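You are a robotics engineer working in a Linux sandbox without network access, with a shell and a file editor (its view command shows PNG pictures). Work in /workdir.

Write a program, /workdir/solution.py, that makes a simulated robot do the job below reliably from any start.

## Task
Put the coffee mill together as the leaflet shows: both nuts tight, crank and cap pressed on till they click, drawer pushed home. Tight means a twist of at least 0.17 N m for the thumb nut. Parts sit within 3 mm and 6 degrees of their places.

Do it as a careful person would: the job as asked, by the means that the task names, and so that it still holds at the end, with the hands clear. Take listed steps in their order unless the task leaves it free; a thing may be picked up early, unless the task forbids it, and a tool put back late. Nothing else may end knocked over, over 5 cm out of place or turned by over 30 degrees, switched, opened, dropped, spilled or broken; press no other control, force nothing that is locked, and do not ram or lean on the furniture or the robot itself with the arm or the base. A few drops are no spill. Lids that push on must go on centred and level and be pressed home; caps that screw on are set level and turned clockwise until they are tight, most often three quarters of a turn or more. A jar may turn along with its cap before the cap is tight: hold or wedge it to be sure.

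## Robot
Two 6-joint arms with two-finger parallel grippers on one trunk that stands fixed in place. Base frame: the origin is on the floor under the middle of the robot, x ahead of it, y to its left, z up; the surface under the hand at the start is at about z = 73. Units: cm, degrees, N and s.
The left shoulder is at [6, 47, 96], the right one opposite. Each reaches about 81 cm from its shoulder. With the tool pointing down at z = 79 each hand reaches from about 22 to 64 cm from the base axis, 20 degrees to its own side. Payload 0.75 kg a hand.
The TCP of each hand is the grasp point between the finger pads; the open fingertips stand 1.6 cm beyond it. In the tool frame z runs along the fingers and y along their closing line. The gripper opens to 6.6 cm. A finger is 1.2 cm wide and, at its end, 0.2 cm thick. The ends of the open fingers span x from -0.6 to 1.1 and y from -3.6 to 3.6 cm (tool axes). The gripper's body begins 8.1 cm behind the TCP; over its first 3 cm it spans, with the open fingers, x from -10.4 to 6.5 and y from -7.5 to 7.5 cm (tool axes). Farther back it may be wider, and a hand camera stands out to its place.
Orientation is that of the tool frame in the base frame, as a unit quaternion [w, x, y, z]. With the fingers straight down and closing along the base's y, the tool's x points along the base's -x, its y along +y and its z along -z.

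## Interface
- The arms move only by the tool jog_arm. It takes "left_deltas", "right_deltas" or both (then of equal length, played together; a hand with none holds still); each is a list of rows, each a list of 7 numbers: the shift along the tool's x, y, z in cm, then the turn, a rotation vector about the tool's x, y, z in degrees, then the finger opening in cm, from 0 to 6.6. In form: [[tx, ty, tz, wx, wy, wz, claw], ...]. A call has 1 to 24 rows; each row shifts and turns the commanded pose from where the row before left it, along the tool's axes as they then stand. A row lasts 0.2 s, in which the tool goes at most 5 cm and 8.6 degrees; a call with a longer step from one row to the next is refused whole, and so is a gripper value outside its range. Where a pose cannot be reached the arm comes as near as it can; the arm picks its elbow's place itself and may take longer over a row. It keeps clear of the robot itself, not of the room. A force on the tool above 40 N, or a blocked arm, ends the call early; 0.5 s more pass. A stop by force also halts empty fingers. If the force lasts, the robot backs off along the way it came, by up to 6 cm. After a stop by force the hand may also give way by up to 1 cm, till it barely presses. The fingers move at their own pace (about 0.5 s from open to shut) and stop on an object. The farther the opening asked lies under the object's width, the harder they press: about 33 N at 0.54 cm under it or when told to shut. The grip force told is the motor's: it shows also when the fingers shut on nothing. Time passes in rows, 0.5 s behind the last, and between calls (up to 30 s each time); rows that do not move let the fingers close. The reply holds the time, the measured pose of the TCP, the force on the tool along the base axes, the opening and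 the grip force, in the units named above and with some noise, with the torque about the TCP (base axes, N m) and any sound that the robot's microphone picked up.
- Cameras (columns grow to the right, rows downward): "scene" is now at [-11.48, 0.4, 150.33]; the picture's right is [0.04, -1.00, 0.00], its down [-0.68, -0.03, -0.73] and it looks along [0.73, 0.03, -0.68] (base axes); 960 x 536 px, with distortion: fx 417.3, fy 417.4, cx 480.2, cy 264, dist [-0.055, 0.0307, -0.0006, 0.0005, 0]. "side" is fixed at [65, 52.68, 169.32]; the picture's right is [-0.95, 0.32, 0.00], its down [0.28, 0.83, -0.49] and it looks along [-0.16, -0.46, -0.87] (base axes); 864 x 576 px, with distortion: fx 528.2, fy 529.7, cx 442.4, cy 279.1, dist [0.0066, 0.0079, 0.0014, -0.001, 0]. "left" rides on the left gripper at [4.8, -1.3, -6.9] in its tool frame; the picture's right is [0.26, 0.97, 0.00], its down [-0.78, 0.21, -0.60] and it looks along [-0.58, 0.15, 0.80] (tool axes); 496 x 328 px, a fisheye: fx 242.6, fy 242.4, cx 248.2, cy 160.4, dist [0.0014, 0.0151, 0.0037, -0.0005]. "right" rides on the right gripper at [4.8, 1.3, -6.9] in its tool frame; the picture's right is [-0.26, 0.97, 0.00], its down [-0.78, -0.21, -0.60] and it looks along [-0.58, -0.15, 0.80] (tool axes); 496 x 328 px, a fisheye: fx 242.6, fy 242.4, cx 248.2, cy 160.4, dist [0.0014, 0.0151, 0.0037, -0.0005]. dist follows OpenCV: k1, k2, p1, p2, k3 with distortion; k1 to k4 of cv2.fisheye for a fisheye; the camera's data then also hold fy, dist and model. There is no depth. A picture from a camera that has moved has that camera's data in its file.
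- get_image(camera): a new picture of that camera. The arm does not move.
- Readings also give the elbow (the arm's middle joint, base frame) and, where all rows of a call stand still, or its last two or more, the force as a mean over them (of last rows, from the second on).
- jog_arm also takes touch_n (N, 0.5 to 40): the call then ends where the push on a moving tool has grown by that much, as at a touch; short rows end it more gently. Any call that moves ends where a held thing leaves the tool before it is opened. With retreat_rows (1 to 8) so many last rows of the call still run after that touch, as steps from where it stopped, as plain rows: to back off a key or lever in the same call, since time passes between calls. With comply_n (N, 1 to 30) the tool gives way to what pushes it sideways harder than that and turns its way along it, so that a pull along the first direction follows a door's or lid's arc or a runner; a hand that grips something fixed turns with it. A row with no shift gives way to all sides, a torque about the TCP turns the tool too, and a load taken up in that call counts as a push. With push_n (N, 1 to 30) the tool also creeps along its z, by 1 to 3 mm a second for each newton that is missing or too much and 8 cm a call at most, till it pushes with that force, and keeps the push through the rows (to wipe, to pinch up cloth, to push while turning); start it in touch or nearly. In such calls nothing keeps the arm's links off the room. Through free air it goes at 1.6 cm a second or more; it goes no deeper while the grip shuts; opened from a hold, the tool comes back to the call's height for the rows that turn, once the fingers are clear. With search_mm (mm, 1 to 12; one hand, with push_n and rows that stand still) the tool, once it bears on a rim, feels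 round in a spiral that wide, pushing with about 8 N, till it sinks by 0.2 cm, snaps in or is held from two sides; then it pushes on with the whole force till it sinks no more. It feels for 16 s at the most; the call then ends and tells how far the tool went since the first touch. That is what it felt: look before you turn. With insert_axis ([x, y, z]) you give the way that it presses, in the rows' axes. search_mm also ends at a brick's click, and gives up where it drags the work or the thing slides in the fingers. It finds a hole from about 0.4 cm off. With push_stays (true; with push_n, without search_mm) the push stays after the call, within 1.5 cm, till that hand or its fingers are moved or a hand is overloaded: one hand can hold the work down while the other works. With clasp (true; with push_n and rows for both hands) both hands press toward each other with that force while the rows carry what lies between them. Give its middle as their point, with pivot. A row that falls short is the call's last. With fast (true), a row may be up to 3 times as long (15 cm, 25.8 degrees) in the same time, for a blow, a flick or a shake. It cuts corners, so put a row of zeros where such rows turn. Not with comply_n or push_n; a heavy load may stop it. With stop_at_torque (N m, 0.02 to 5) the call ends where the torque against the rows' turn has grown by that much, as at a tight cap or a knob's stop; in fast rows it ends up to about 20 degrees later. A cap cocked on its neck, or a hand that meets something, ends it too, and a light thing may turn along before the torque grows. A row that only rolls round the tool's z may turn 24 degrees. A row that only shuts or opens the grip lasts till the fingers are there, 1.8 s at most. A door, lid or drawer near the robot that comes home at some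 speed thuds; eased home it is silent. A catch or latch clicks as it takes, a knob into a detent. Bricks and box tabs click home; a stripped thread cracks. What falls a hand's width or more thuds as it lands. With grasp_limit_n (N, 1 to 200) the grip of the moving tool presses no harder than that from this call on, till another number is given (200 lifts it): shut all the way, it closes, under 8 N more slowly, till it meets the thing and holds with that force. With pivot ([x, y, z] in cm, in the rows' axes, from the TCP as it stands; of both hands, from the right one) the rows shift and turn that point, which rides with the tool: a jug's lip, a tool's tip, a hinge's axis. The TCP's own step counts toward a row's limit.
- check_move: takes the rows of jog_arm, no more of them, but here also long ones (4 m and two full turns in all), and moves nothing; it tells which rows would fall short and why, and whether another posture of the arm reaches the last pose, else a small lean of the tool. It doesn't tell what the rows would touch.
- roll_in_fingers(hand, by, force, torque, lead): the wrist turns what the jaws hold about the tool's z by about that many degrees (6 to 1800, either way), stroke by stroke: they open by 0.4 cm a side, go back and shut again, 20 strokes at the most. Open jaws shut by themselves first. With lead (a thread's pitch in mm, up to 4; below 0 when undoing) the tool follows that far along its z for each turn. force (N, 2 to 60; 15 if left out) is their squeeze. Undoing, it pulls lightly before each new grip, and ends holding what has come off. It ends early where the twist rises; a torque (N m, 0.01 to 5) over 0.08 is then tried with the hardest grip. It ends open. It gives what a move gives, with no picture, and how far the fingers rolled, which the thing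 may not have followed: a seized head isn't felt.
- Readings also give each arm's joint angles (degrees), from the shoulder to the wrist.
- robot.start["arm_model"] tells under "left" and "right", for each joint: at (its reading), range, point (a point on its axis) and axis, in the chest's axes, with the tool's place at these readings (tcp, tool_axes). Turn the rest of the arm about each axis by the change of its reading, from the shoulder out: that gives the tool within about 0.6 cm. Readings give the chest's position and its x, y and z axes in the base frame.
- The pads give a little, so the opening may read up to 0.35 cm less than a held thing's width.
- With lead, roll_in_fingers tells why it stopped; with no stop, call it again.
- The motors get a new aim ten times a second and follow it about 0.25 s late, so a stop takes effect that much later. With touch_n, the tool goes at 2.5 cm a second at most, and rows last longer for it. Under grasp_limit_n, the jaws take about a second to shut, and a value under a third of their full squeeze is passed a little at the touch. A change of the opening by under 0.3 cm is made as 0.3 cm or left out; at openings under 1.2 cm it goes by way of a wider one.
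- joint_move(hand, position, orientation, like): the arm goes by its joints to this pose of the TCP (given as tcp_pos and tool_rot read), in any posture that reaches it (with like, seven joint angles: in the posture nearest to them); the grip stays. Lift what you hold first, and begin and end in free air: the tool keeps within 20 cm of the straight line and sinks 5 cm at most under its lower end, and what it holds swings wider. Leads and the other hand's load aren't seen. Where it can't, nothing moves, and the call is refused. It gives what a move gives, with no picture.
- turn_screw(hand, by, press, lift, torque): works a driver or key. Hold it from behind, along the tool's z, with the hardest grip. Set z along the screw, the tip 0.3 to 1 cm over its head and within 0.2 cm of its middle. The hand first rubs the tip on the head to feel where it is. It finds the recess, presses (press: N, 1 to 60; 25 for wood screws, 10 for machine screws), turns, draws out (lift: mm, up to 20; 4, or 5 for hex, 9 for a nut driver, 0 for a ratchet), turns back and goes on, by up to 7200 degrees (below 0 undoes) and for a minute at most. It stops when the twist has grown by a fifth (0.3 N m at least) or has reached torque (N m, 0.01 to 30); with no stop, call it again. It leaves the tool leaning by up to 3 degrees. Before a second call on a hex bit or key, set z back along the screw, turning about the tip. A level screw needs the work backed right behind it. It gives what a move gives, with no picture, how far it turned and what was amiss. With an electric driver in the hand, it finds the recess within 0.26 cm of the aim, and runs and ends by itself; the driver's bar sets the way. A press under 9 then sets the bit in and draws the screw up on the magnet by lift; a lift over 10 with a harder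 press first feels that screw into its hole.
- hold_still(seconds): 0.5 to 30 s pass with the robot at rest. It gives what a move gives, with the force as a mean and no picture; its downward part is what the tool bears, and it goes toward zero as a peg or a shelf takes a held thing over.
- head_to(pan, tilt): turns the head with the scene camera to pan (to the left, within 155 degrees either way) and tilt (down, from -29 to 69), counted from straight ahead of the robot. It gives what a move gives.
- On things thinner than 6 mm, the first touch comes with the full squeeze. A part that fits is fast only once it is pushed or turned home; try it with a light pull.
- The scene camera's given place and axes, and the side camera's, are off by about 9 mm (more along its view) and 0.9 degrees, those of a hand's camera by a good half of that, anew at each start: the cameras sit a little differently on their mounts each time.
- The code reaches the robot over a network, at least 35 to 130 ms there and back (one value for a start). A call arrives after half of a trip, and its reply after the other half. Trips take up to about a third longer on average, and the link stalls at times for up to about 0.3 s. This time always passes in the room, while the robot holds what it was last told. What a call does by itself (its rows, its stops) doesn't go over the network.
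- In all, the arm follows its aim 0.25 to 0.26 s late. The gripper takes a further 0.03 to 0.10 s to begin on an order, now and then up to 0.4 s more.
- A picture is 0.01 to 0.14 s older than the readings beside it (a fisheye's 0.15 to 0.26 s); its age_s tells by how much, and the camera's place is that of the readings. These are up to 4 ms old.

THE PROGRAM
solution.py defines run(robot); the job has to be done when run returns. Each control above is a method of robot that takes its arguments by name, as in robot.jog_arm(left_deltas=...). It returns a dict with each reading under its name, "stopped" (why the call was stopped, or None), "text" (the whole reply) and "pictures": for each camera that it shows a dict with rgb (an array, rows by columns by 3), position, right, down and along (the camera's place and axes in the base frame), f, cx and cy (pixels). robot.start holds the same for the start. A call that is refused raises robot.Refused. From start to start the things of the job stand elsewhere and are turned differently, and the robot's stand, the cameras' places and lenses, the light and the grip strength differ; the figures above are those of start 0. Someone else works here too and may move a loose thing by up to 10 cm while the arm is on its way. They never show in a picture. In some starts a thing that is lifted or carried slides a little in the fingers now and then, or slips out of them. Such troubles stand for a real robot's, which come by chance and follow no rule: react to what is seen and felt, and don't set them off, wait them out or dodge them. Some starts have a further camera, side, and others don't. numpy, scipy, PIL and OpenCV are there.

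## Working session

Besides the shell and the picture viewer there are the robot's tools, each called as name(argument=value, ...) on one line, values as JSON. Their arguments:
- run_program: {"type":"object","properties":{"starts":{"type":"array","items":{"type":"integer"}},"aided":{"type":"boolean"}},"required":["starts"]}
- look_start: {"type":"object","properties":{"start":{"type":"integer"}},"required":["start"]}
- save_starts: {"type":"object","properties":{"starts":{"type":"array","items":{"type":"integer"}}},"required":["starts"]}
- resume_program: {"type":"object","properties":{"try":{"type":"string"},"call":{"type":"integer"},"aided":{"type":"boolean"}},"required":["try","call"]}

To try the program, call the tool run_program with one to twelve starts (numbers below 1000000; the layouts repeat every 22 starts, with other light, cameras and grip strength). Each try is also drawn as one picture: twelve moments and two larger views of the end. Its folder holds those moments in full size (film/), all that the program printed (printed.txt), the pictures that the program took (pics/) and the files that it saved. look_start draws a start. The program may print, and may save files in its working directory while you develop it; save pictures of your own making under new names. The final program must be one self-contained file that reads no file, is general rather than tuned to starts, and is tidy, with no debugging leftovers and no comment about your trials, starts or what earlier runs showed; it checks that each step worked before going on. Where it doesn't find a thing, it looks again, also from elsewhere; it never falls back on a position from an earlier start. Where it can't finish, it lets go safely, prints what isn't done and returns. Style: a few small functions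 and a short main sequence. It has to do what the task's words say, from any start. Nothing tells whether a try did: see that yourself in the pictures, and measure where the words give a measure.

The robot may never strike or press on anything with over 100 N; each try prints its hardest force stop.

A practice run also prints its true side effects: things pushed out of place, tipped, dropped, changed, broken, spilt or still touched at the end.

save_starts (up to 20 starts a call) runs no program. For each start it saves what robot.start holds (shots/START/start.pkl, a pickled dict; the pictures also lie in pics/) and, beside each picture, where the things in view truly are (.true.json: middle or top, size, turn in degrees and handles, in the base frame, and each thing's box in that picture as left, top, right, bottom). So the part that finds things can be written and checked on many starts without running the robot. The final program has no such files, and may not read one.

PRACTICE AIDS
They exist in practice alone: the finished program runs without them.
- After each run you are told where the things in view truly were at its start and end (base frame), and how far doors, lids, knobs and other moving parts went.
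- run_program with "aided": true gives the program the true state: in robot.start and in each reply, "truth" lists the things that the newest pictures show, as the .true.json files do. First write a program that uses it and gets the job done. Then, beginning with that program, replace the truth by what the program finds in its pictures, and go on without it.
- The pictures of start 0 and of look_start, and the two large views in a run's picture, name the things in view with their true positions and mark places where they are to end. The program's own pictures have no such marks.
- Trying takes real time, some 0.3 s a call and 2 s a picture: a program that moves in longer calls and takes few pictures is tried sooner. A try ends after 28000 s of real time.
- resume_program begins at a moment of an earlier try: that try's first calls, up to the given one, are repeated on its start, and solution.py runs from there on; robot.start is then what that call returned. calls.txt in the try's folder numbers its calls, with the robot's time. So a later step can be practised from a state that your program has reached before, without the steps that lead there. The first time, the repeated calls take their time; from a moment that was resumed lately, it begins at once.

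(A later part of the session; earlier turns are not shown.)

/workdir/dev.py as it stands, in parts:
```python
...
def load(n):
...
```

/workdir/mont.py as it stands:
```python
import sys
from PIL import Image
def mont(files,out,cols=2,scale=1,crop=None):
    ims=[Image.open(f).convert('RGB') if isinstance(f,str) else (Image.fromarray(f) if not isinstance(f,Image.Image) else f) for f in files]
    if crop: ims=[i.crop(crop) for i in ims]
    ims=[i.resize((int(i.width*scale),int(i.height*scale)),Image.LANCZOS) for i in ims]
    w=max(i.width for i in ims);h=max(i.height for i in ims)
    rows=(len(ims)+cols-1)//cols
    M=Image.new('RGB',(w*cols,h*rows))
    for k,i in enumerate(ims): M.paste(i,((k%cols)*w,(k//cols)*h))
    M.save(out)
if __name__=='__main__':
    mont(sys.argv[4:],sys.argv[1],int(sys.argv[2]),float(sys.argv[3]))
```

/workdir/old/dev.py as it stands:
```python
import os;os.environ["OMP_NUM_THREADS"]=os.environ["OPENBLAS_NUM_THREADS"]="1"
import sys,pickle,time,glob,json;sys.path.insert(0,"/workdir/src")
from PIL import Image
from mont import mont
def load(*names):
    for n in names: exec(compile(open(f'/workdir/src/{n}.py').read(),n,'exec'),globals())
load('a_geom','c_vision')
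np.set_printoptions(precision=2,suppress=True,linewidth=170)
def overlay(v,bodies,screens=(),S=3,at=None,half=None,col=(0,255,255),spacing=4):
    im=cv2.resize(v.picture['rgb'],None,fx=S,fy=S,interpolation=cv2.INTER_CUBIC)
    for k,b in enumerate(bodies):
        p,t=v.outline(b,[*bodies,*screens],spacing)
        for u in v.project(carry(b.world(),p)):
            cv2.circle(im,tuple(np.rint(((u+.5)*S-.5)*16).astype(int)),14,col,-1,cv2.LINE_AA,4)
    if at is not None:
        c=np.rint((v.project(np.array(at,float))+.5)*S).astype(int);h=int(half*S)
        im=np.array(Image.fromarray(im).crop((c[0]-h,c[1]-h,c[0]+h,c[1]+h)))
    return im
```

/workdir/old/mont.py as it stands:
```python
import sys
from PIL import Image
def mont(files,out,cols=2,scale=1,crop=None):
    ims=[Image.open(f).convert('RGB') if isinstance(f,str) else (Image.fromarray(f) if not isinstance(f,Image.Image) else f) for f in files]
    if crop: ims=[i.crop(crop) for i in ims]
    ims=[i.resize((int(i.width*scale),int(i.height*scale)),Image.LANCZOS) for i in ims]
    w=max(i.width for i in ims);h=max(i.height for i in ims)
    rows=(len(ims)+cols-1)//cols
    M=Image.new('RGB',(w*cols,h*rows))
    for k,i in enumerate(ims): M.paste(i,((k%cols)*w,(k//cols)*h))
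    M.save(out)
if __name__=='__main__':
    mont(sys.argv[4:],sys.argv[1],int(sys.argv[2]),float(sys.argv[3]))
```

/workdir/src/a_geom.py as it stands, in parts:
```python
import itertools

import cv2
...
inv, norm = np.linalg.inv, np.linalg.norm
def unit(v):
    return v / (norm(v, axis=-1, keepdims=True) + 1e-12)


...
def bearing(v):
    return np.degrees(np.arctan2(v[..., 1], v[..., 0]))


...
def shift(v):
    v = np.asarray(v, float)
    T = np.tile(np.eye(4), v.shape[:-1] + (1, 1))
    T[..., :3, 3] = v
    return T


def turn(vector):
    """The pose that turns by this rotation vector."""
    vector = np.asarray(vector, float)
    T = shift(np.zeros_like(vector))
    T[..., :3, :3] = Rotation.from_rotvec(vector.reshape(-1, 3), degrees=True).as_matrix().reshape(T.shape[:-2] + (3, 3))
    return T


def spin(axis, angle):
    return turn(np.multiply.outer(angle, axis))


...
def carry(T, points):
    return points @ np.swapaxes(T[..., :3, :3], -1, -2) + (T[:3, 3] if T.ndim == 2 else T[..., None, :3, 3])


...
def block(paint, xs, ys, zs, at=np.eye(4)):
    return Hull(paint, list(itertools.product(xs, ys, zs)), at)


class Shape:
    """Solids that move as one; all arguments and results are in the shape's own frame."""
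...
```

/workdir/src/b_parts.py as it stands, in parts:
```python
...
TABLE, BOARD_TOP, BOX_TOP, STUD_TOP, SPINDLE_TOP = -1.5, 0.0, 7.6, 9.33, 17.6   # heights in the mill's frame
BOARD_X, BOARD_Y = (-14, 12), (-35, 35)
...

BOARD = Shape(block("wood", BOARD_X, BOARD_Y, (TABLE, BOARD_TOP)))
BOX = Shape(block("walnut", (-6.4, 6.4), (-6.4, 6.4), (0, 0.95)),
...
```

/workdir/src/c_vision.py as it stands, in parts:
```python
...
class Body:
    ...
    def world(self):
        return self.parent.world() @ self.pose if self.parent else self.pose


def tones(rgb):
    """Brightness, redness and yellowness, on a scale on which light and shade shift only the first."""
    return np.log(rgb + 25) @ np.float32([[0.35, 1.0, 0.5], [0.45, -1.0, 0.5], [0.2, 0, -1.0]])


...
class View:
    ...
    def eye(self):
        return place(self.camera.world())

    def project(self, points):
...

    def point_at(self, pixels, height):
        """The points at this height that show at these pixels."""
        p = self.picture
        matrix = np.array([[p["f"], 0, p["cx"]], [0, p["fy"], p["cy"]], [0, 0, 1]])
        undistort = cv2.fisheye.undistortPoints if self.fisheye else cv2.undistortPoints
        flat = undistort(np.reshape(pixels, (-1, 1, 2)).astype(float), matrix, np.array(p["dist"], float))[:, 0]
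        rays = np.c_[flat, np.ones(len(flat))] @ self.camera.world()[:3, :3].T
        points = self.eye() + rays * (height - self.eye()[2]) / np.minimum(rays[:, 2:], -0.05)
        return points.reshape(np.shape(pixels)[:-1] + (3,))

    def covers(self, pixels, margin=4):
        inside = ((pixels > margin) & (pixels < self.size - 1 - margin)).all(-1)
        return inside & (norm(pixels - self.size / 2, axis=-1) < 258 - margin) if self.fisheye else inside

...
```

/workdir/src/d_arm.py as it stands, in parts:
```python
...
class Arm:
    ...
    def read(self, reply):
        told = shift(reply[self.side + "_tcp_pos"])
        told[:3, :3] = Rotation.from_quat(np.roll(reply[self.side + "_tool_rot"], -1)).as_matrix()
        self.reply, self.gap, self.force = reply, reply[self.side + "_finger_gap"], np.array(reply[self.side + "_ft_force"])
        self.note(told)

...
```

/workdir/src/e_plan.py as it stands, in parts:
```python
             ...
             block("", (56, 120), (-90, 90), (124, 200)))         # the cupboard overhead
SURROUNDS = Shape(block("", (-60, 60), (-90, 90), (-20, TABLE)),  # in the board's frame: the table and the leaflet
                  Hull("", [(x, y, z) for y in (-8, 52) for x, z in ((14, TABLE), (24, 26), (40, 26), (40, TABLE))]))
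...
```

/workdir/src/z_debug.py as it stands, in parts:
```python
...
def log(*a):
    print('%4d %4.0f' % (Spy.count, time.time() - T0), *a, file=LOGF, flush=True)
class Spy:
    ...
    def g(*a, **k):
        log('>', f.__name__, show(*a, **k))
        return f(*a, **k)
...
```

```bash
cd /workdir; cat src/y_tools.py src/z_debug.py dev.py mk.sh x7.py; cat t_gt.py | head -70
```

```text
KINDS = {k.name: k for k, _ in STEPS}
def overlay(v,bodies,S=3,at=None,half=None,col=(0,255,255),spacing=4):
    from PIL import Image
    im=cv2.resize(v.picture['rgb'],None,fx=S,fy=S,interpolation=cv2.INTER_CUBIC)
    for k,b in enumerate(bodies):
        p,t=v.outline(b,spacing)
        for u in v.project(carry(b.world(),p)):
            cv2.circle(im,tuple(np.rint(((u+.5)*S-.5)*16).astype(int)),12,col,-1,cv2.LINE_AA,4)
    if at is not None:
        c=np.rint((v.project(np.array(at,float))+.5)*S).astype(int);h=int(half*S)
        im=np.array(Image.fromarray(im).crop((c[0]-h,c[1]-h,c[0]+h,c[1]+h)))
    return im
def true_mill(truth):
    t=[t for t in truth if t['name']=='mill box'][0];return shift([t['centre'][0],t['centre'][1],74.5])@spin(Z,t['yaw']+90)
def true_poses(t,F):
    """candidate poses of a truth entry, the most likely first"""
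    k=KINDS[t['name']];mid=shift(-k.shape.middle);c=shift(t['centre']);yaw=t['yaw']+(180 if k is DRAWER else 0)*0
    if t['tilt'] in (0,180): Ts=[c@spin(Z,yaw+a)@spin(X,t['tilt'])@mid for a in ((0,180) if k is DRAWER else (0,))];return Ts
    if k is CRANK and t['tilt']>60: Ts=[c@spin(Z,yaw)@spin(Y,a)@spin(X,s*t['tilt'])@mid for s in(1,-1) for a in range(-15,16,3)]
    elif t['tilt']>80: Ts=[c@spin(Z,yaw+a)@spin(X,t['tilt'])@mid for a in range(0,360,15)]
    else: Ts=[c@spin(Z,a)@spin(X,t['tilt'])@spin(Z,yaw+b-a)@mid for a in range(0,360,10) for b in ((0,180) if k is DRAWER else (0,))]
    G=[Body(BOARD,F),Body(Shape(SURROUNDS.solids[0]),F)];pts=np.r_[k.shape.corners,k.shape.edges(99*Z+X,.3)[0]]
    def pen(T):
        d=np.array([distances(carry(T,pts),[g]).min() for g in G]);return abs(d.min())+(.3*abs(d.max()) if t['tilt']<80 else 0)
    return sorted(Ts,key=pen)


import os, pickle, time, traceback
from PIL import Image
np.set_printoptions(precision=2, suppress=True, linewidth=200)
LOGF = open('log.txt', 'w')
T0 = time.time()
def log(*a):
    print('%4d %4.0f' % (Spy.count, time.time() - T0), *a, file=LOGF, flush=True)
class Spy:
    count = 0; truth = {}; pic = 0; rows = []
    def __init__(s, robot):
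        s.robot, s.start, s.Refused = robot, robot.start, robot.Refused
        s.see(robot.start)
    def see(s, d):
        if d.get('truth'):
            Spy.last = d['truth']
            for name in {t['name'] for t in d['truth']}:
                ts = [t for t in d['truth'] if t['name'] == name]
                if name != 'thumb nut' or len(ts) == 2 or name not in Spy.truth: Spy.truth[name] = ts
    def __getattr__(s, name):
        f = getattr(s.robot, name)
        def call(**k):
            d = f(**k); Spy.count += 1; s.see(d)
            if name == 'jog_arm':
                side = 'left' if 'left_deltas' in k else 'right'; rows = k[side + '_deltas']
                Spy.rows.append((side, rows, {a: b for a, b in k.items() if 'deltas' not in a}, {a: b for a, b in d.items() if a.startswith(side) or a in ('stopped', 'time_s')}))
                extra = {a: b for a, b in d.items() if b and a not in ('text', 'truth', 'pictures', 'time_s') and not a.startswith(('left', 'right', 'chest', 'head'))}
                odd = [l for l in d['text'].split('\n') if l and not l.startswith(('left', 'right', 'chest', 'head', 'time_s', 'stops so far'))]
                opts = {a: b for a, b in k.items() if 'deltas' not in a}
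                log('   jog', side[0], len(rows), 'claw', round(rows[-1][6], 2), opts or '', 'pos', d[side + '_tcp_pos'], 'F', d[side + '_ft_force'], 'M', d[side + '_torque'], 'gap', d[side + '_finger_gap'], d[side + '_finger_force'], '!!' + str(odd) if odd else '')
            elif name == 'get_image': Spy.pic += 1
            return d
        return call
def traced(f, show=lambda *a, **k: ''):
    def g(*a, **k):
        log('>', f.__name__, show(*a, **k))
        return f(*a, **k)
    g.__name__ = f.__name__
    return g
def shot(tag, views, bodies, at, half=90):
    ims = [overlay(v, bodies, S=3, at=at, half=half) for v in views]
    Image.fromarray(np.concatenate(ims, 1)).save('o_%04d_%s.jpg' % (Spy.count, tag), quality=85)
def pose_text(T): return '%s tilt %.1f@%.0f yaw %.1f' % (place(T), angle_between(axis_z(T), Z), bearing(axis_z(T)), bearing(T[:, 0]))
def true_local(name):
    M = true_mill(Spy.truth['mill box'])
    return [carry(inv(M), np.array(t['centre'])).round(1).tolist() + [t['tilt']] for t in Spy.truth.get(name, [])]
_track = track
def track(bench, views, *bodies):
    _track(bench, views, *bodies); bench.views = views
_measure = measure
def measure(bench, arm, seat, gate=0):
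    r = _measure(bench, arm, seat, gate); p = arm.load; M = inv(bench.mill.world())
    log('  measure', p.kind.name, 'off', difference(arm.hand.anchor @ p.pose, r[0]), 'sup %.2f box %.2f' % (p.support, bench.mill.support), 'lean', *[turn_of(s.pose @ inv(s.seat))[:2] for s in bench.seated()[:1]], 'mill', difference(bench.mill.pose, np.eye(4))[[0, 1, 5]], 'true', min(true_local(p.kind.name), key=lambda t: norm(t[:3] - place(seat))), 'est', carry(M, p.centre()))
    shot('measure', bench.views, [bench.mill, p] + bench.seated(), place(p.world()))
    return r
def nut_report(bench, arm, nut, seat, view, height):
    t = min(Spy.truth['thumb nut'], key=lambda t: norm(t['centre'] - nut.centre())); b = Spy.truth['mill box'][0]
    log('  nut height %.2f sup %.2f' % (height, nut.support), 'true', t['centre'], t['yaw'], t['tilt'], 'box', b['centre'], b['yaw'], 'mill', difference(bench.mill.pose, np.eye(4))[[0, 1, 5]])
    shot('nut', [view], [bench.mill] + bench.seated(), nut.centre())
_study = study_load
def study_load(bench, arm):
    v = _study(bench, arm); p = arm.load
    log('  study', p.kind.name, 'sup %.2f' % p.support, 'moved', difference(p.pose, p.anchor), 'gap', arm.gap)
    shot('study', [v], [p], p.centre(), 110); return v
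_snap = Bench.snap
def snap(self, arm):
    self.view = _snap(self, arm); return self.view
Bench.snap = snap
_ease = Arm.ease
def ease(self, goal, *a, **k):
    tip = a[0] if a else np.eye(4); c = Spy.count; e = place(goal) - place(self.hand.anchor @ tip); ok = _ease(self, goal, *a, **k); log('  eased', ok, Spy.count - c, e, 'left', difference(goal, self.hand.anchor @ tip)); return ok
Arm.ease = ease
_follow = Arm.follow
def follow(self, path, *a, **k):
    r = _follow(self, path, *a, **k); log('  followed', self.side, 'q', self.q.round(0), 'miss', path[-1] - self.q, place(self.pose_at(path[-1])) - self.position()); return r
Arm.follow = follow
pick = traced(pick, lambda b, arm, part, g, hand: '%s %s tilt %.0f az %.0f %s depth %.2f' % (arm.side, part.kind.name, angle_between(axis_z(hand), -Z), bearing(axis_z(hand)), '^' if hand[2, 0] > 0 else 'v', part.kind.depths[g]))
set_down, insert, release, hold_down = map(traced, (set_down, insert, release, hold_down)); pass_gate = traced(pass_gate, lambda b, a, s, g: g)

def locate(bench, kind):
    part = min([p for p in bench.parts if p.kind is kind and p.seat is None], key=lambda p: -p.centre()[1])
    t = min(Spy.truth[kind.name], key=lambda t: norm(t['centre'] - part.centre())); part.pose = bench.board.pose @ inv(Spy.F) @ true_poses(t, Spy.F)[0]
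    arm = min(bench.arms, key=lambda a: norm(a.shoulder - part.centre()))
    make_way(bench, arm); arm.grip(WIDE_OPEN)
    az = bearing(part.centre() - arm.shoulder)
    views = [v for v in (bench.look(arm, part.centre(), az + d, e, 11 + kind.shape.radius) for d, e in ((-40, 55), (40, 50))) if v]
    t = min(Spy.truth[kind.name], key=lambda t: norm(t['centre'] - part.centre()))
    D = bench.board.pose @ inv(Spy.F); poses = [D @ T for T in true_poses(t, Spy.F)[:8]]; res = []
    for part.pose in poses:
        part.loosen((0.3, 4)); res.append((fit([(v, part) for v in views]), part.pose))
    part.pose = max(res, key=lambda r: r[0])[1]; part.loosen((0.3, 4)); s = fit([(v, part) for v in views], (3, 2, 2))
    log('  locate', kind.name, 'sup %.2f' % s, pose_text(part.pose), 'err', carry(inv(D), part.centre()) - t['centre'], 'true tilt', t['tilt'], [difference(v.camera.parent.pose, v.camera.parent.anchor) for v in views])
    shot('locate', views, [part], part.centre(), 70); part.views = views
    return part

_screw = screw_down
def screw_down(bench, nut, seat):
    if SCREW(): _screw(bench, nut, seat)
def SCREW(): return True
def checkpoint(bench, step):
    keep = [a.robot for a in bench.arms]
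    for o in (bench, *bench.arms): o.robot = None
    bench.view = bench.views = None
    for a in bench.arms: a.reply = None
    for p in bench.parts: p.views = []; p.kind = p.kind.name
    pickle.dump(dict(bench=pack(bench), step=step, count=Spy.count, F=Spy.F, truth=Spy.truth), open('ck_%s.pkl' % step, 'wb'))
    for p in bench.parts: p.kind = KINDS[p.kind]
    for o in (bench, *bench.arms): o.robot = keep[0]
    log('CHECKPOINT', step, 'call', Spy.count)
def pack(b):
    return dict(mill=b.mill.pose, board=b.board.pose, parts=[(p.kind, p.pose if p.seat is None else p.seat, p.seat is not None) for p in b.parts], arms=[{k: getattr(a, k) for k in ('bias', 'tool', 'doubt', 'claw', 'sent', 'given_mount', 'mount')} for a in b.arms])
def restore(robot, path):
    D = pickle.load(open(path, 'rb')); s = D['bench']; Spy.count, Spy.F = D['count'], D['F']; Spy.truth = {**D['truth'], **Spy.truth}
    robot.start = dict(robot.start, pictures={k: dict(position=np.zeros(3), right=X, down=Y, along=Z) for k in ('left', 'right')})
    if 'left_tcp_pos' not in robot.start: robot.start = dict(robot.hold_still(seconds=0.5), pictures=robot.start['pictures'])
    b = Bench(robot); b.mill.pose = s['mill']; b.board.pose = s['board']
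    for a, d in zip(b.arms, s['arms']): a.__dict__.update(d); a.read(robot.start)
    for k, T, seated in sorted(s['parts'], key=lambda r: r[0] != 'burr spindle'):
        p = Part(KINDS[k], T); b.parts.append(p)
        if seated: p.parent = b.mill; p.pose = p.seat = min(p.kind.seats, key=lambda S: norm(place(S) - place(T))) if p.kind is not NUT else T
    return b, D['step']

def run(robot):
    robot = Spy(robot)
    try:
        if RESUME and robot.start.get('time_s', 1) > 0: bench, first = restore(robot, RESUME)
        else:
            bench, first = Bench(robot), 0; Spy.key = Spy.truth['burr spindle'][0]['centre'][0]
            for arm in bench.arms: bench.park(arm)
            find_board(bench); Spy.F = true_mill(Spy.truth['mill box'])
            for arm in bench.arms: calibrate_camera(bench, arm); log('mount', difference(arm.mount, inv(TOOL) @ arm.given_mount))
            calibrate_arms(bench)
            for arm in bench.arms: log('bias', arm.bias, difference(arm.tool, TOOL))
            log('mill', difference(bench.board.pose, Spy.F)); D = bench.board.pose @ inv(Spy.F)
            bench.parts = [Part(KINDS[n], D @ true_poses(t, Spy.F)[0]) for n, ts in sorted(Spy.truth.items(), key=lambda r: r[0] != 'burr spindle') if n in KINDS for t in ts]
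        for Spy.step, (kind, i) in list(enumerate(STEPS))[first:LAST]:
            checkpoint(bench, Spy.step)
            build_in(bench, kind, kind.seats[i])
        checkpoint(bench, LAST)
    except Exception:
        log(traceback.format_exc()); print(traceback.format_exc()[-150:])
    pickle.dump((Spy.rows, {k: v for k, v in robot.start.items() if k != 'pictures'}), open('rows.pkl', 'wb'))
import os;os.environ["OMP_NUM_THREADS"]=os.environ["OPENBLAS_NUM_THREADS"]="1"
import sys,pickle,time,glob,json
from PIL import Image
from mont import mont
for _f in sorted(glob.glob('/workdir/src/[a-g]_*.py')): exec(compile(open(_f).read(),_f,'exec'),globals())
np.set_printoptions(precision=2,suppress=True,linewidth=170)
exec(open('/workdir/src/y_tools.py').read(),globals())
class Fake:
    def __init__(s,n): s.start=pickle.load(open(f'/workdir/shots/{n}/start.pkl','rb'))
def truth_of(n):
    seen={}
    for f in sorted(glob.glob(f'/workdir/shots/{n}/pics/*.true.json')):
        for t in json.load(open(f))['things']: seen[(t['name'],tuple(t['centre']))]=t
    return list(seen.values())
def load(n):
    D=pickle.load(open(f'/workdir/data/{n}.pkl','rb'));b=Bench(Fake(n));b.board.pose=D['bench']['board'];V=[]
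    for a,d in zip(b.arms,D['bench']['arms']): a.__dict__.update(d)
    for r in D['views']:
        p=dict(r['picture']);p['rgb']=cv2.imdecode(np.frombuffer(p['rgb'],np.uint8),1)
        if r['side']:
            arm=b.arms[r['side']=='right'];o=b.other(arm);arm.gap,o.gap=r['told'][1],r['told'][3];arm.note(r['told'][0]);o.note(r['told'][2])
            v=View(p,Body(None,arm.mount,parent=arm.hand),b.things()+arm.fingers+o.fingers+[Body(PALM,o.hand.pose)])
        else:
            v=View(p,Body(None,r['camera'],(0.9,0.9)),b.things());register(v,v.camera,b.things(),20);v.camera.loosen(None)
        v.r=r;v.tag=r['tag'];V.append(v)
    b.D=b.board.pose@inv(D['F']);b.F=D['F'];b.truth=D['truth']
    return b,V
#!/bin/bash
# usage: mk.sh LAST [checkpoint]
cd /workdir; (echo 'import os; os.environ["OMP_NUM_THREADS"]=os.environ["OPENBLAS_NUM_THREADS"]="1"'; cat src/[a-g]_*.py src/y_tools.py; echo "LAST, RESUME = $1, '$2'"; cat src/z_debug.py; [ -n "$3" ] && cat $3) > solution.py; python3 -m py_compile solution.py && wc -l solution.py

def keep(store, tag, view, bench, **k):
    if view is None: return
    arm = None if view.camera.parent is None else [a for a in bench.arms if a.side == view.side][0]
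    p = dict(view.picture); ok, buf = cv2.imencode('.png', p['rgb']); p['rgb'] = buf.tobytes()
    store.append(dict(tag=tag, picture=p, side=getattr(view, 'side', None), told=getattr(view, 'told', None), camera=view.camera.world(), truth=Spy.last, **k))
_snap2 = Bench.snap
def snap2(self, arm):
    v = _snap2(self, arm); o = self.other(arm); v.side = arm.side; v.told = (arm.told, arm.gap, o.told, o.gap)
    if self.auto: keep(self.store, 'calib', v, self)
    return v
Bench.snap = snap2
def run(robot):
    robot = Spy(robot); bench = Bench(robot); bench.store = S = []; bench.auto = False
    try:
        for arm in bench.arms: bench.park(arm)
        find_board(bench); Spy.F = true_mill(Spy.truth['mill box'])
        for arm in bench.arms: calibrate_camera(bench, arm); arm.grip(WIDE_OPEN)
        bench.auto = True; calibrate_arms(bench); bench.auto = False
        keep(S, 'scene', scene_view(bench), bench)
        bench.furniture.append(Body(Shape(block("", (-24, 18), (-48, 48), (TABLE, 11))), np.eye(4), parent=bench.board))
        for arm in bench.arms:
            side = np.sign(arm.shoulder[1])
            for point, az, el, d in (((-12, 32, 0), 40, 70, 34), ((6, 34, 0), 10, 65, 34), ((8, 10, 0), 70, 65, 32), ((-14, 8, 0), 50, 70, 34)):
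                keep(S, 'over', bench.look(arm, carry(bench.board.pose, np.multiply(point, [1, side, 1])), -side * az, el, d), bench)
            bench.park(arm)
        D = bench.board.pose @ inv(Spy.F)
        parts = [Part(KINDS[n], D @ true_poses(t, Spy.F)[0]) for n, ts in Spy.truth.items() if n in KINDS for t in ts]
        for tag in ('mid', 'close'):
            for part in sorted(parts, key=lambda p: p.centre()[1]):
                arm = min(bench.arms, key=lambda a: norm(a.shoulder - part.centre())); make_way(bench, arm)
                c = part.centre() + bench.random.normal(0, 0.5, 3); az = bearing(c - arm.shoulder)
                for d, e in ((-45, 60), (45, 50)):
                    keep(S, tag, bench.look(arm, c, az + d, e, 20 if tag == 'mid' else 11 + part.shape.radius), bench, target=part.centre(), name=part.kind.name)
            if tag == 'mid': bench.furniture.pop(); bench.parts = parts
    except Exception:
        log(traceback.format_exc()); print(traceback.format_exc()[-150:])
    pickle.dump(dict(views=S, bench=pack(Bench(robot)) | dict(board=bench.board.pose, arms=[{k: getattr(a, k) for k in ('bias', 'tool', 'doubt', 'given_mount', 'mount')} for a in bench.arms]), F=Spy.F, truth=Spy.truth), open('data.pkl', 'wb'))
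from dev import *
def one(n):
    b,V=load(n);G=[]
    for name,ts in b.truth.items():
        if name not in KINDS: continue
        seen={tuple(t['centre']):t for v in V for t in v.r['truth'] if t['name']==name}
        for c,t in seen.items():
            idx=[i for i,v in enumerate(V) if any(u['name']==name and norm(np.subtract(u['centre'],c))<.25 for u in v.r['truth'])]
            if any(g['name']==name and norm(np.subtract(g['t']['centre'],c))<.25 for g in G): continue
            P=[b.D@T for T in true_poses(t,b.F)[:10]];p=Part(KINDS[name],P[0])
            vs=sorted([V[i] for i in idx if len(V[i].outline(p)[0])>15],key=lambda v:norm(v.eye()-p.centre()))[:5]
            res=[]
            for p.pose in P:
                p.loosen((0.3,4));res.append((fit([(v,p) for v in vs],(5,4,3,2)),p.pose))
            s,p.pose=max(res,key=lambda r:r[0])
            G.append(dict(name=name,pose=p.pose,idx=idx,sup=s,t=t,err=carry(inv(b.D),p.centre())-c))
    pickle.dump(G,open(f'data/gt{n}.pkl','wb'));return n,G
from multiprocessing import Pool
with Pool(2) as P:
    for n,G in P.imap(one,range(22)):
        print(n,len(G),' '.join('%s:%.2f/%.2f'%(g['name'].split()[1][:3],g['sup'],norm(g['err'])) for g in G))
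```

```bash
cd /workdir; cat > t_v.py <<'E'
from dev import *
n=int(sys.argv[1]);b,V=load(n)
ims=[v.picture['rgb'] for v in V if v.tag=='over']
rows=[np.concatenate(ims[i:i+4],1) for i in (0,4)]
Image.fromarray(np.concatenate(rows,0)).save('/tmp/over.png')
Image.fromarray([v for v in V if v.tag=='scene'][0].picture['rgb']).save('/tmp/scene.png')
print([ (v.tag, carry(inv(b.board.pose),v.eye()).round(0)) for v in V if v.tag in('over','scene')])
E
time python3 t_v.py 8
```

```text
[('scene', array([-70.,   0.,  76.])), ('over', array([-22.,  40.,  32.])), ('over', array([-8., 36., 31.])), ('over', array([ 4., 23., 30.])), ('over', array([-21.,  18.,  32.])), ('over', array([-23., -40.,  31.])), ('over', array([-10., -37.,  30.])), ('over', array([  2., -23.,  29.])), ('over', array([-22., -17.,  32.]))]
real	0m2.974s
user	0m2.792s
sys	0m0.128s
```

View /tmp/over.png

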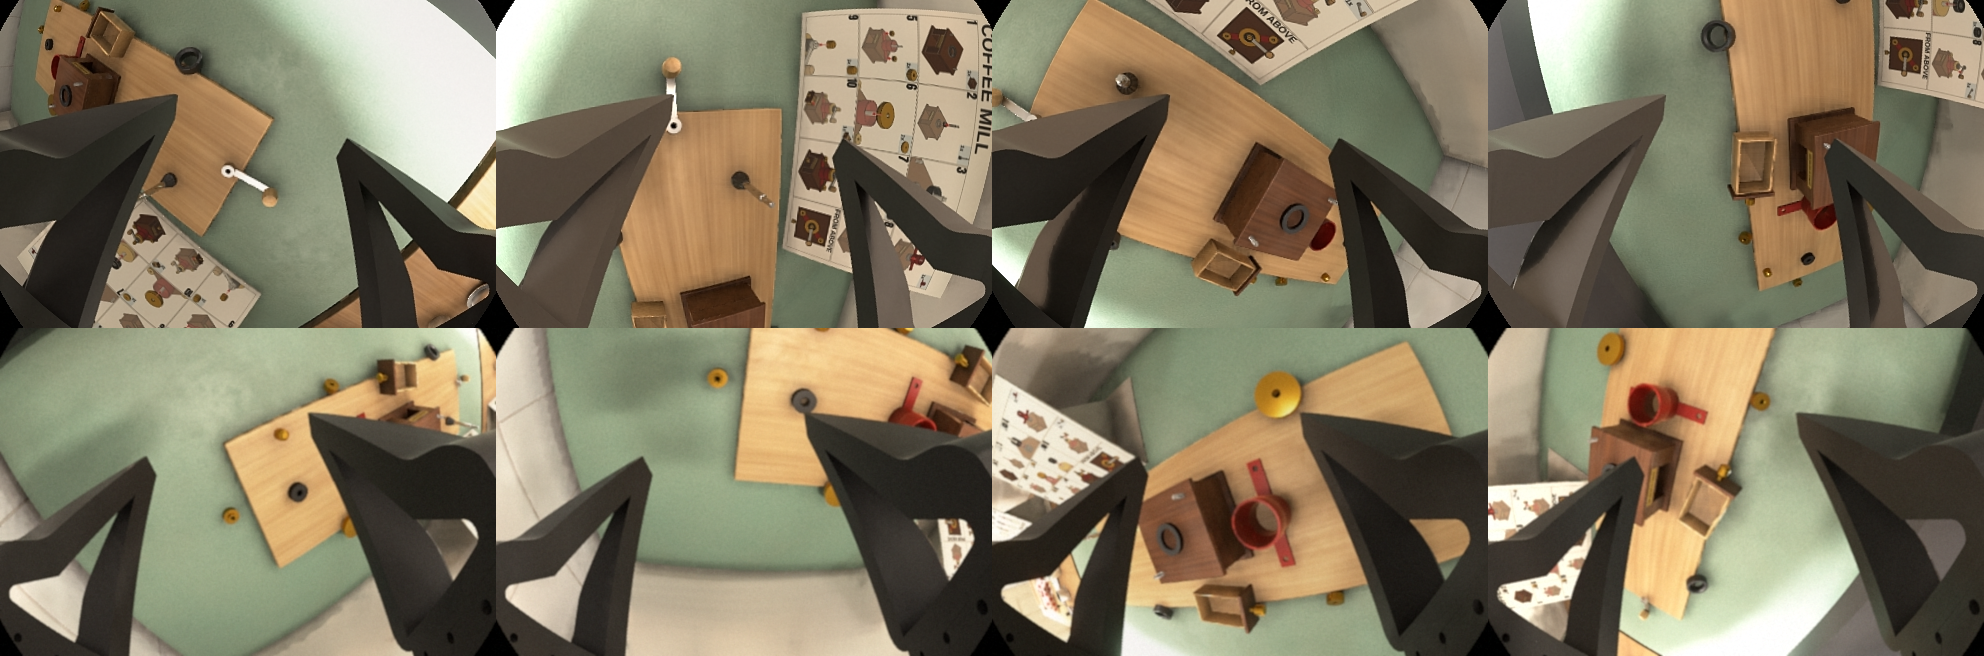

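View /tmp/scene.png

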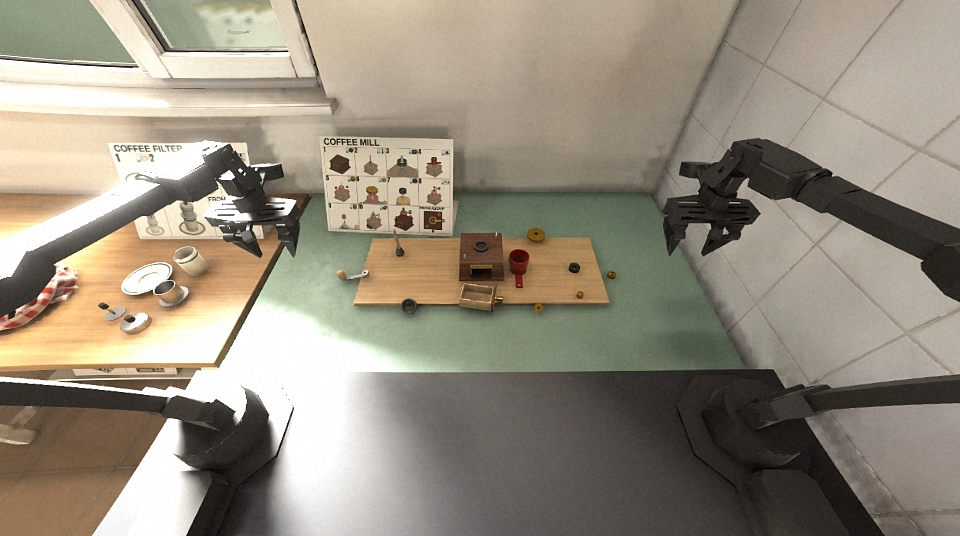

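```bash
cd /workdir; python3 - <<'E'
import re
p='src/c_vision.py';s=open(p).read()
old=s[s.index('    def point_at(self'):s.index('    def covers(self')]
new='''    def rays(self, pixels):
        p = self.picture
        matrix = np.array([[p["f"], 0, p["cx"]], [0, p["fy"], p["cy"]], [0, 0, 1]])
        undistort = cv2.fisheye.undistortPoints if self.fisheye else cv2.undistortPoints
        flat = undistort(np.reshape(pixels, (-1, 1, 2)).astype(float), matrix, np.array(p["dist"], float))[:, 0]
        return unit(np.c_[flat, np.ones(len(flat))]) @ self.camera.world()[:3, :3].T

    def point_at(self, pixel, height):
        """The point at this height that shows at this pixel."""
        ray = self.rays(pixel)[0]
        return self.eye() + ray * (height - self.eye()[2]) / min(ray[2], -0.05)

'''
s=s.replace(old,new);open(p,'w').write(s)
p='src/b_parts.py';s=open(p).read()
s=s.replace('BOARD = Shape(block("wood"','BOARD = Shape(block("board"');open(p,'w').write(s)
p='src/e_plan.py';s=open(p).read()
s=s.replace('SURROUNDS = Shape(block("", (-60, 60), (-90, 90), (-20, TABLE)),  # in','SURROUNDS = Shape(block("table", (-60, 60), (-90, 90), (-20, TABLE)),  # in');open(p,'w').write(s)
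p='src/a_geom.py';s=open(p).read()
s=s.replace('import itertools\n','import functools\nimport itertools\n');open(p,'w').write(s)
E
git init -q . 2>/dev/null; cat > .gitignore <<'E'
*
!src/
!src/*.py
E
git add -A >/dev/null; git commit -qm "before finder" ; git mv src/f_calib.py src/f1_calib.py 2>/dev/null; git mv src/f1_calib.py src/f_calib.py
cat > src/f_find.py <<'E'


# ---------------------------------------------------------------- finding the parts

PAINTS = {"": ((-0.3, 0, 0), (0.6, 0.25, 0.25)),                # mean and spread of the tones, against the board's
          "board": ((-0.03, 0, 0), (0.17, 0.04, 0.047)), "table": ((-0.06, -0.24, -0.29), (0.22, 0.06, 0.05)),
          "brass": ((-0.41, 0.1, 0.55), (0.3, 0.1, 0.2)), "iron": ((-0.8, -0.07, -0.22), (0.3, 0.08, 0.12)),
          "red": ((-0.86, 0.55, 0.2), (0.36, 0.2, 0.11)), "walnut": ((-0.73, 0.1, 0.04), (0.3, 0.08, 0.1)),
          "wood": ((-0.28, 0.04, 0.03), (0.28, 0.06, 0.08)), "steel": ((-0.23, -0.05, -0.15), (0.33, 0.1, 0.14))}
MEANS, SPREADS = np.float32(list(PAINTS.values())).transpose(1, 0, 2)
BEARINGS = np.radians(np.arange(0, 180, 22.5))
DIRECTIONS = unit(np.array([v for v in itertools.product(range(-2, 3), repeat=3) if max(np.abs(v)) == 2]))
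EDGE_POINTS, FACE_POINTS = 36, 24


def paint_number(solid):
    return list(PAINTS).index(solid.paint) if solid.paint in PAINTS else 0


def evenly(mask, count):
    found = np.flatnonzero(mask)
    return found[((np.arange(count) + 0.5) * len(found) / count).astype(int)]


@functools.cache
def templates(shape):
    """The shape as seen from each of DIRECTIONS: points on its edges and faces, tangents, paints, length and area."""
    rows, step, paints = [], shape.radius / 14, np.array([paint_number(solid) for solid in shape.solids])
    grid = np.mgrid[-14:15, -14:15].reshape(2, -1).T * step
    for direction in DIRECTIONS:
        eye = shape.middle + 25 * direction + 0.01
        points, tangents, shown = shape.edges(eye, step)
        shown[shown] = shape.hits(eye, points[shown] - eye).min(0) > 0.995
        rays = shape.middle - eye + grid @ np.linalg.svd(direction[None])[2][1:]
        hits = shape.hits(eye, rays)
        met = hits.min(0) < np.inf
        edge, face = evenly(shown, EDGE_POINTS), evenly(met, FACE_POINTS)
        rows.append((np.r_[points[edge], points[edge] + 0.1 * tangents[edge], eye + rays[face] * hits.min(0)[face, None]],
                     paints[hits.argmin(0)[face]], shown.sum() * step, met.sum() * step ** 2))
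    return [np.array(column) for column in zip(*rows)]


class Clues:
    """What a view shows beyond the known bodies: edges by their bearing, and paints by their odds against the known one."""

    def __init__(self, view, known):
        self.view, grid = view, np.stack(np.meshgrid(*[np.arange(0.5, n, 2) for n in view.size]), -1)
        self.rays, self.seen = view.rays(grid), view.covers(grid)
        depths = np.concatenate([self.depths(body) for body in known] + [np.full((1, *self.seen.shape), 999.0)])
        solid = depths.argmin(0).astype(np.uint8)
        paint = np.array([paint_number(s) for body in known for s in body.shape.solids] + [0])[solid]
        self.depth = np.where(self.seen, depths.min(0), 0)
        colour, ground = tones(view.rgb), self.seen & np.isin(paint, (1, 2))
        small = cv2.resize(colour, solid.shape[::-1], interpolation=cv2.INTER_AREA)
        small -= np.median((small - MEANS[paint])[ground], 0) if ground.any() else 0
        odds = -3 * np.log1p((((small[:, :, None] - MEANS) / SPREADS) ** 2).sum(-1) / 3) - np.log(SPREADS).sum(1)
        self.paints = np.tanh((odds - np.take_along_axis(odds, paint[..., None], 2)) / 3)
        across, down = [cv2.Sobel(colour, -1, *order, scale=0.125) for order in ((1, 0), (0, 1))]
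        a, b, c = (across ** 2).sum(-1), (across * down).sum(-1), (down ** 2).sum(-1)
        clarity = (a + c) / (a + c + 0.04 ** 2)
        lined_up = 0.5 + 0.5 * np.cos(2 * np.float32(BEARINGS) - np.arctan2(-2 * b, c - a)[..., None])
        edges = clarity[..., None] * lined_up ** 5 - 0.3
        fresh = cv2.morphologyEx(solid, cv2.MORPH_GRADIENT, np.ones((3, 3))) == 0
        fresh = cv2.resize(fresh.astype(np.float32), view.rgb.shape[1::-1])[..., None]
        self.edges = [cv2.dilate(edges * fresh, np.ones((size, size))) for size in (1, 3, 7)]

    def depths(self, body):
        T = body.world()
        return body.shape.hits(carry(inv(T), self.view.eye()), self.rays @ T[:3, :3]).reshape(-1, *self.seen.shape)

    def explain(self, body):
        """Takes what shows this body out of account."""
        covered = (self.depths(body).min(0) < self.depth + 1).astype(np.uint8)
        self.depth[cv2.dilate(covered, np.ones((3, 3))) > 0] = 0

    def cells(self, points):
        """The pixels of points, their rows and columns in the halved maps, and whether they show."""
        pixels = self.view.project(points)
        column, row = np.moveaxis(np.clip(pixels + 0.5, 0, self.view.size - 1).astype(int), -1, 0)
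        return pixels, row, column, norm(points - self.view.eye(), axis=-1) < self.depth[row // 2, column // 2] + 0.7

    def weigh(self, shape, poses, blur):
        """For each pose of the shape: how much speaks for it here, and how much could."""
        middles, found = carry(poses, shape.middle[None])[:, 0], np.zeros((2, len(poses)))
        live = self.view.covers(self.view.project(middles), -10)
        poses, rays = poses[live], self.view.eye() - middles[live]
        which = ((rays[:, None] @ poses[:, :3, :3])[:, 0] @ DIRECTIONS.T).argmax(1)
        points, paints, length, area = [column[which] for column in templates(shape)]
        pixels, row, column, shown = self.cells(carry(poses, points))
        edge, ahead, face = slice(EDGE_POINTS), slice(EDGE_POINTS, 2 * EDGE_POINTS), slice(2 * EDGE_POINTS, None)
        slant = np.rint(bearing(pixels[:, ahead] - pixels[:, edge]) / 22.5).astype(int) % 8
        edges = self.edges[blur][row[:, edge], column[:, edge], slant] * shown[:, edge]
        faces = self.paints[row[:, face] // 2, column[:, face] // 2, paints] * shown[:, face]
        found[:, live] = (length * edges.mean(1) + FACE_WEIGHT * area * faces.mean(1),
                          0.7 * length * shown[:, edge].mean(1) + FACE_WEIGHT * area * shown[:, face].mean(1))
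        return found


FACE_WEIGHT = 1.0


def ground(points):
    """The height of the table or the board under points of the board's frame."""
    x, y = points[..., 0], points[..., 1]
    return np.where((x > BOARD_X[0]) & (x < BOARD_X[1]) & (y > BOARD_Y[0]) & (y < BOARD_Y[1]), BOARD_TOP, TABLE)


def settle(bench, kind, guesses):
    """Poses for rows of x, y, yaw, lean and rest: the part lies on what is under it, perhaps leaning on the board's rim."""
    x, y, yaw, lean, rest = guesses.T
    beyond = np.array([x - BOARD_X[1], y - BOARD_Y[1], BOARD_X[0] - x, BOARD_Y[0] - y])
    lean = np.where((beyond.max(0) > -2) & (beyond.max(0) < kind.shape.radius), np.maximum(lean, 0), 0)
    poses = turn(np.array([Y, -X, -Y, X])[beyond.argmax(0)] * lean[:, None]) @ spin(Z, yaw) @ np.array(kind.rests)[rest.astype(int)]
    poses = shift(np.c_[x, y, 0 * x]) @ poses @ shift(-kind.shape.middle)
    skin = carry(poses, outer_points(kind.shape))
    return bench.board.pose @ shift(np.outer((ground(skin) - skin[..., 2]).max(1), Z)) @ poses


@functools.cache
def outer_points(shape):
    points = shape.edges(99 * Z + X, 0.4 * shape.radius)[0]
    return points


def suspects(bench, clues):
    """Places, in the board's frame, at which the views show something unexplained."""
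    spots = np.mgrid[-28:18:0.6, -47:47:0.6, 0.6:1].reshape(3, -1).T
    spots[:, 2] += ground(spots)
    votes, count = 0, 0.01
    for clue in clues:
        _, row, column, shown = clue.cells(carry(bench.board.pose, spots))
        votes, count = votes + shown * clue.edges[2][row, column].max(1), count + shown
    return spots[:, :2], votes / count, count


def recognise(bench, kind, clues, spots):
    draw = bench.random
    count = 12000
    guesses = np.c_[draw.choice(spots, count), draw.uniform(0, 360, count), draw.uniform(-45, 45, count), draw.integers(len(kind.rests), size=count)]
    for blur, keep, step in ((2, 300, 0.5), (2, 100, 0.35), (1, 40, 0.2), (1, 10, 0.1), (0, 10, 0)):
        poses = settle(bench, kind, guesses)
        score, most = sum(clue.weigh(kind.shape, poses, blur) for clue in clues)
        best = np.argsort(-score / (most + 1) ** 0.5)[:keep]
        guesses = np.repeat(guesses[best], 10, 0)
        guesses = guesses + draw.normal(0, step, guesses.shape) * [1, 1, 50 / kind.shape.radius, 15, 0]
    return poses[best[0]], score[best[0]], most[best[0]]
E
cat > t_f1.py <<'E'
from dev import *
n=int(sys.argv[1]);b,V=load(n);G=pickle.load(open(f'data/gt{n}.pkl','rb'))
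vs=[v for v in V if v.tag in('over','scene')]
t=time.time();C=[Clues(v,v.screens+b.furniture) for v in vs];print('clues',time.time()-t)
sp,vo,cn=suspects(b,C)
nx=len(np.arange(-28,18,.6))
im=np.concatenate([np.clip((vo.reshape(nx,-1)+.3)*255,0,255),np.clip(cn.reshape(nx,-1)*30,0,255)],0).astype(np.uint8)
Image.fromarray(cv2.resize(np.concatenate([im[:nx][::-1,::-1],im[nx:][::-1,::-1]]),None,fx=5,fy=5,interpolation=0)).save('/tmp/map.png')
rows=[]
for c in C[1:9:2]:
    P=c.paints;g=lambda a:cv2.resize(np.clip((a+1)*127,0,255).astype(np.uint8),(496,328),interpolation=0)
    rows.append(np.concatenate([c.view.picture['rgb'],np.dstack([g(P[...,5]),g(P[...,3]),g(P[...,4])]),np.dstack([g(P[...,6]),g(P[...,7]),g(P[...,8])]),np.dstack([g(c.edges[0].max(-1)*2-.4)]*3)],1))
Image.fromarray(np.concatenate(rows)).save('/tmp/cl.png')
E
python3 t_f1.py 8
```

```text
clues 1.4893474578857422bash: git: command not found
bash: git: command not found
bash: git: command not found
```

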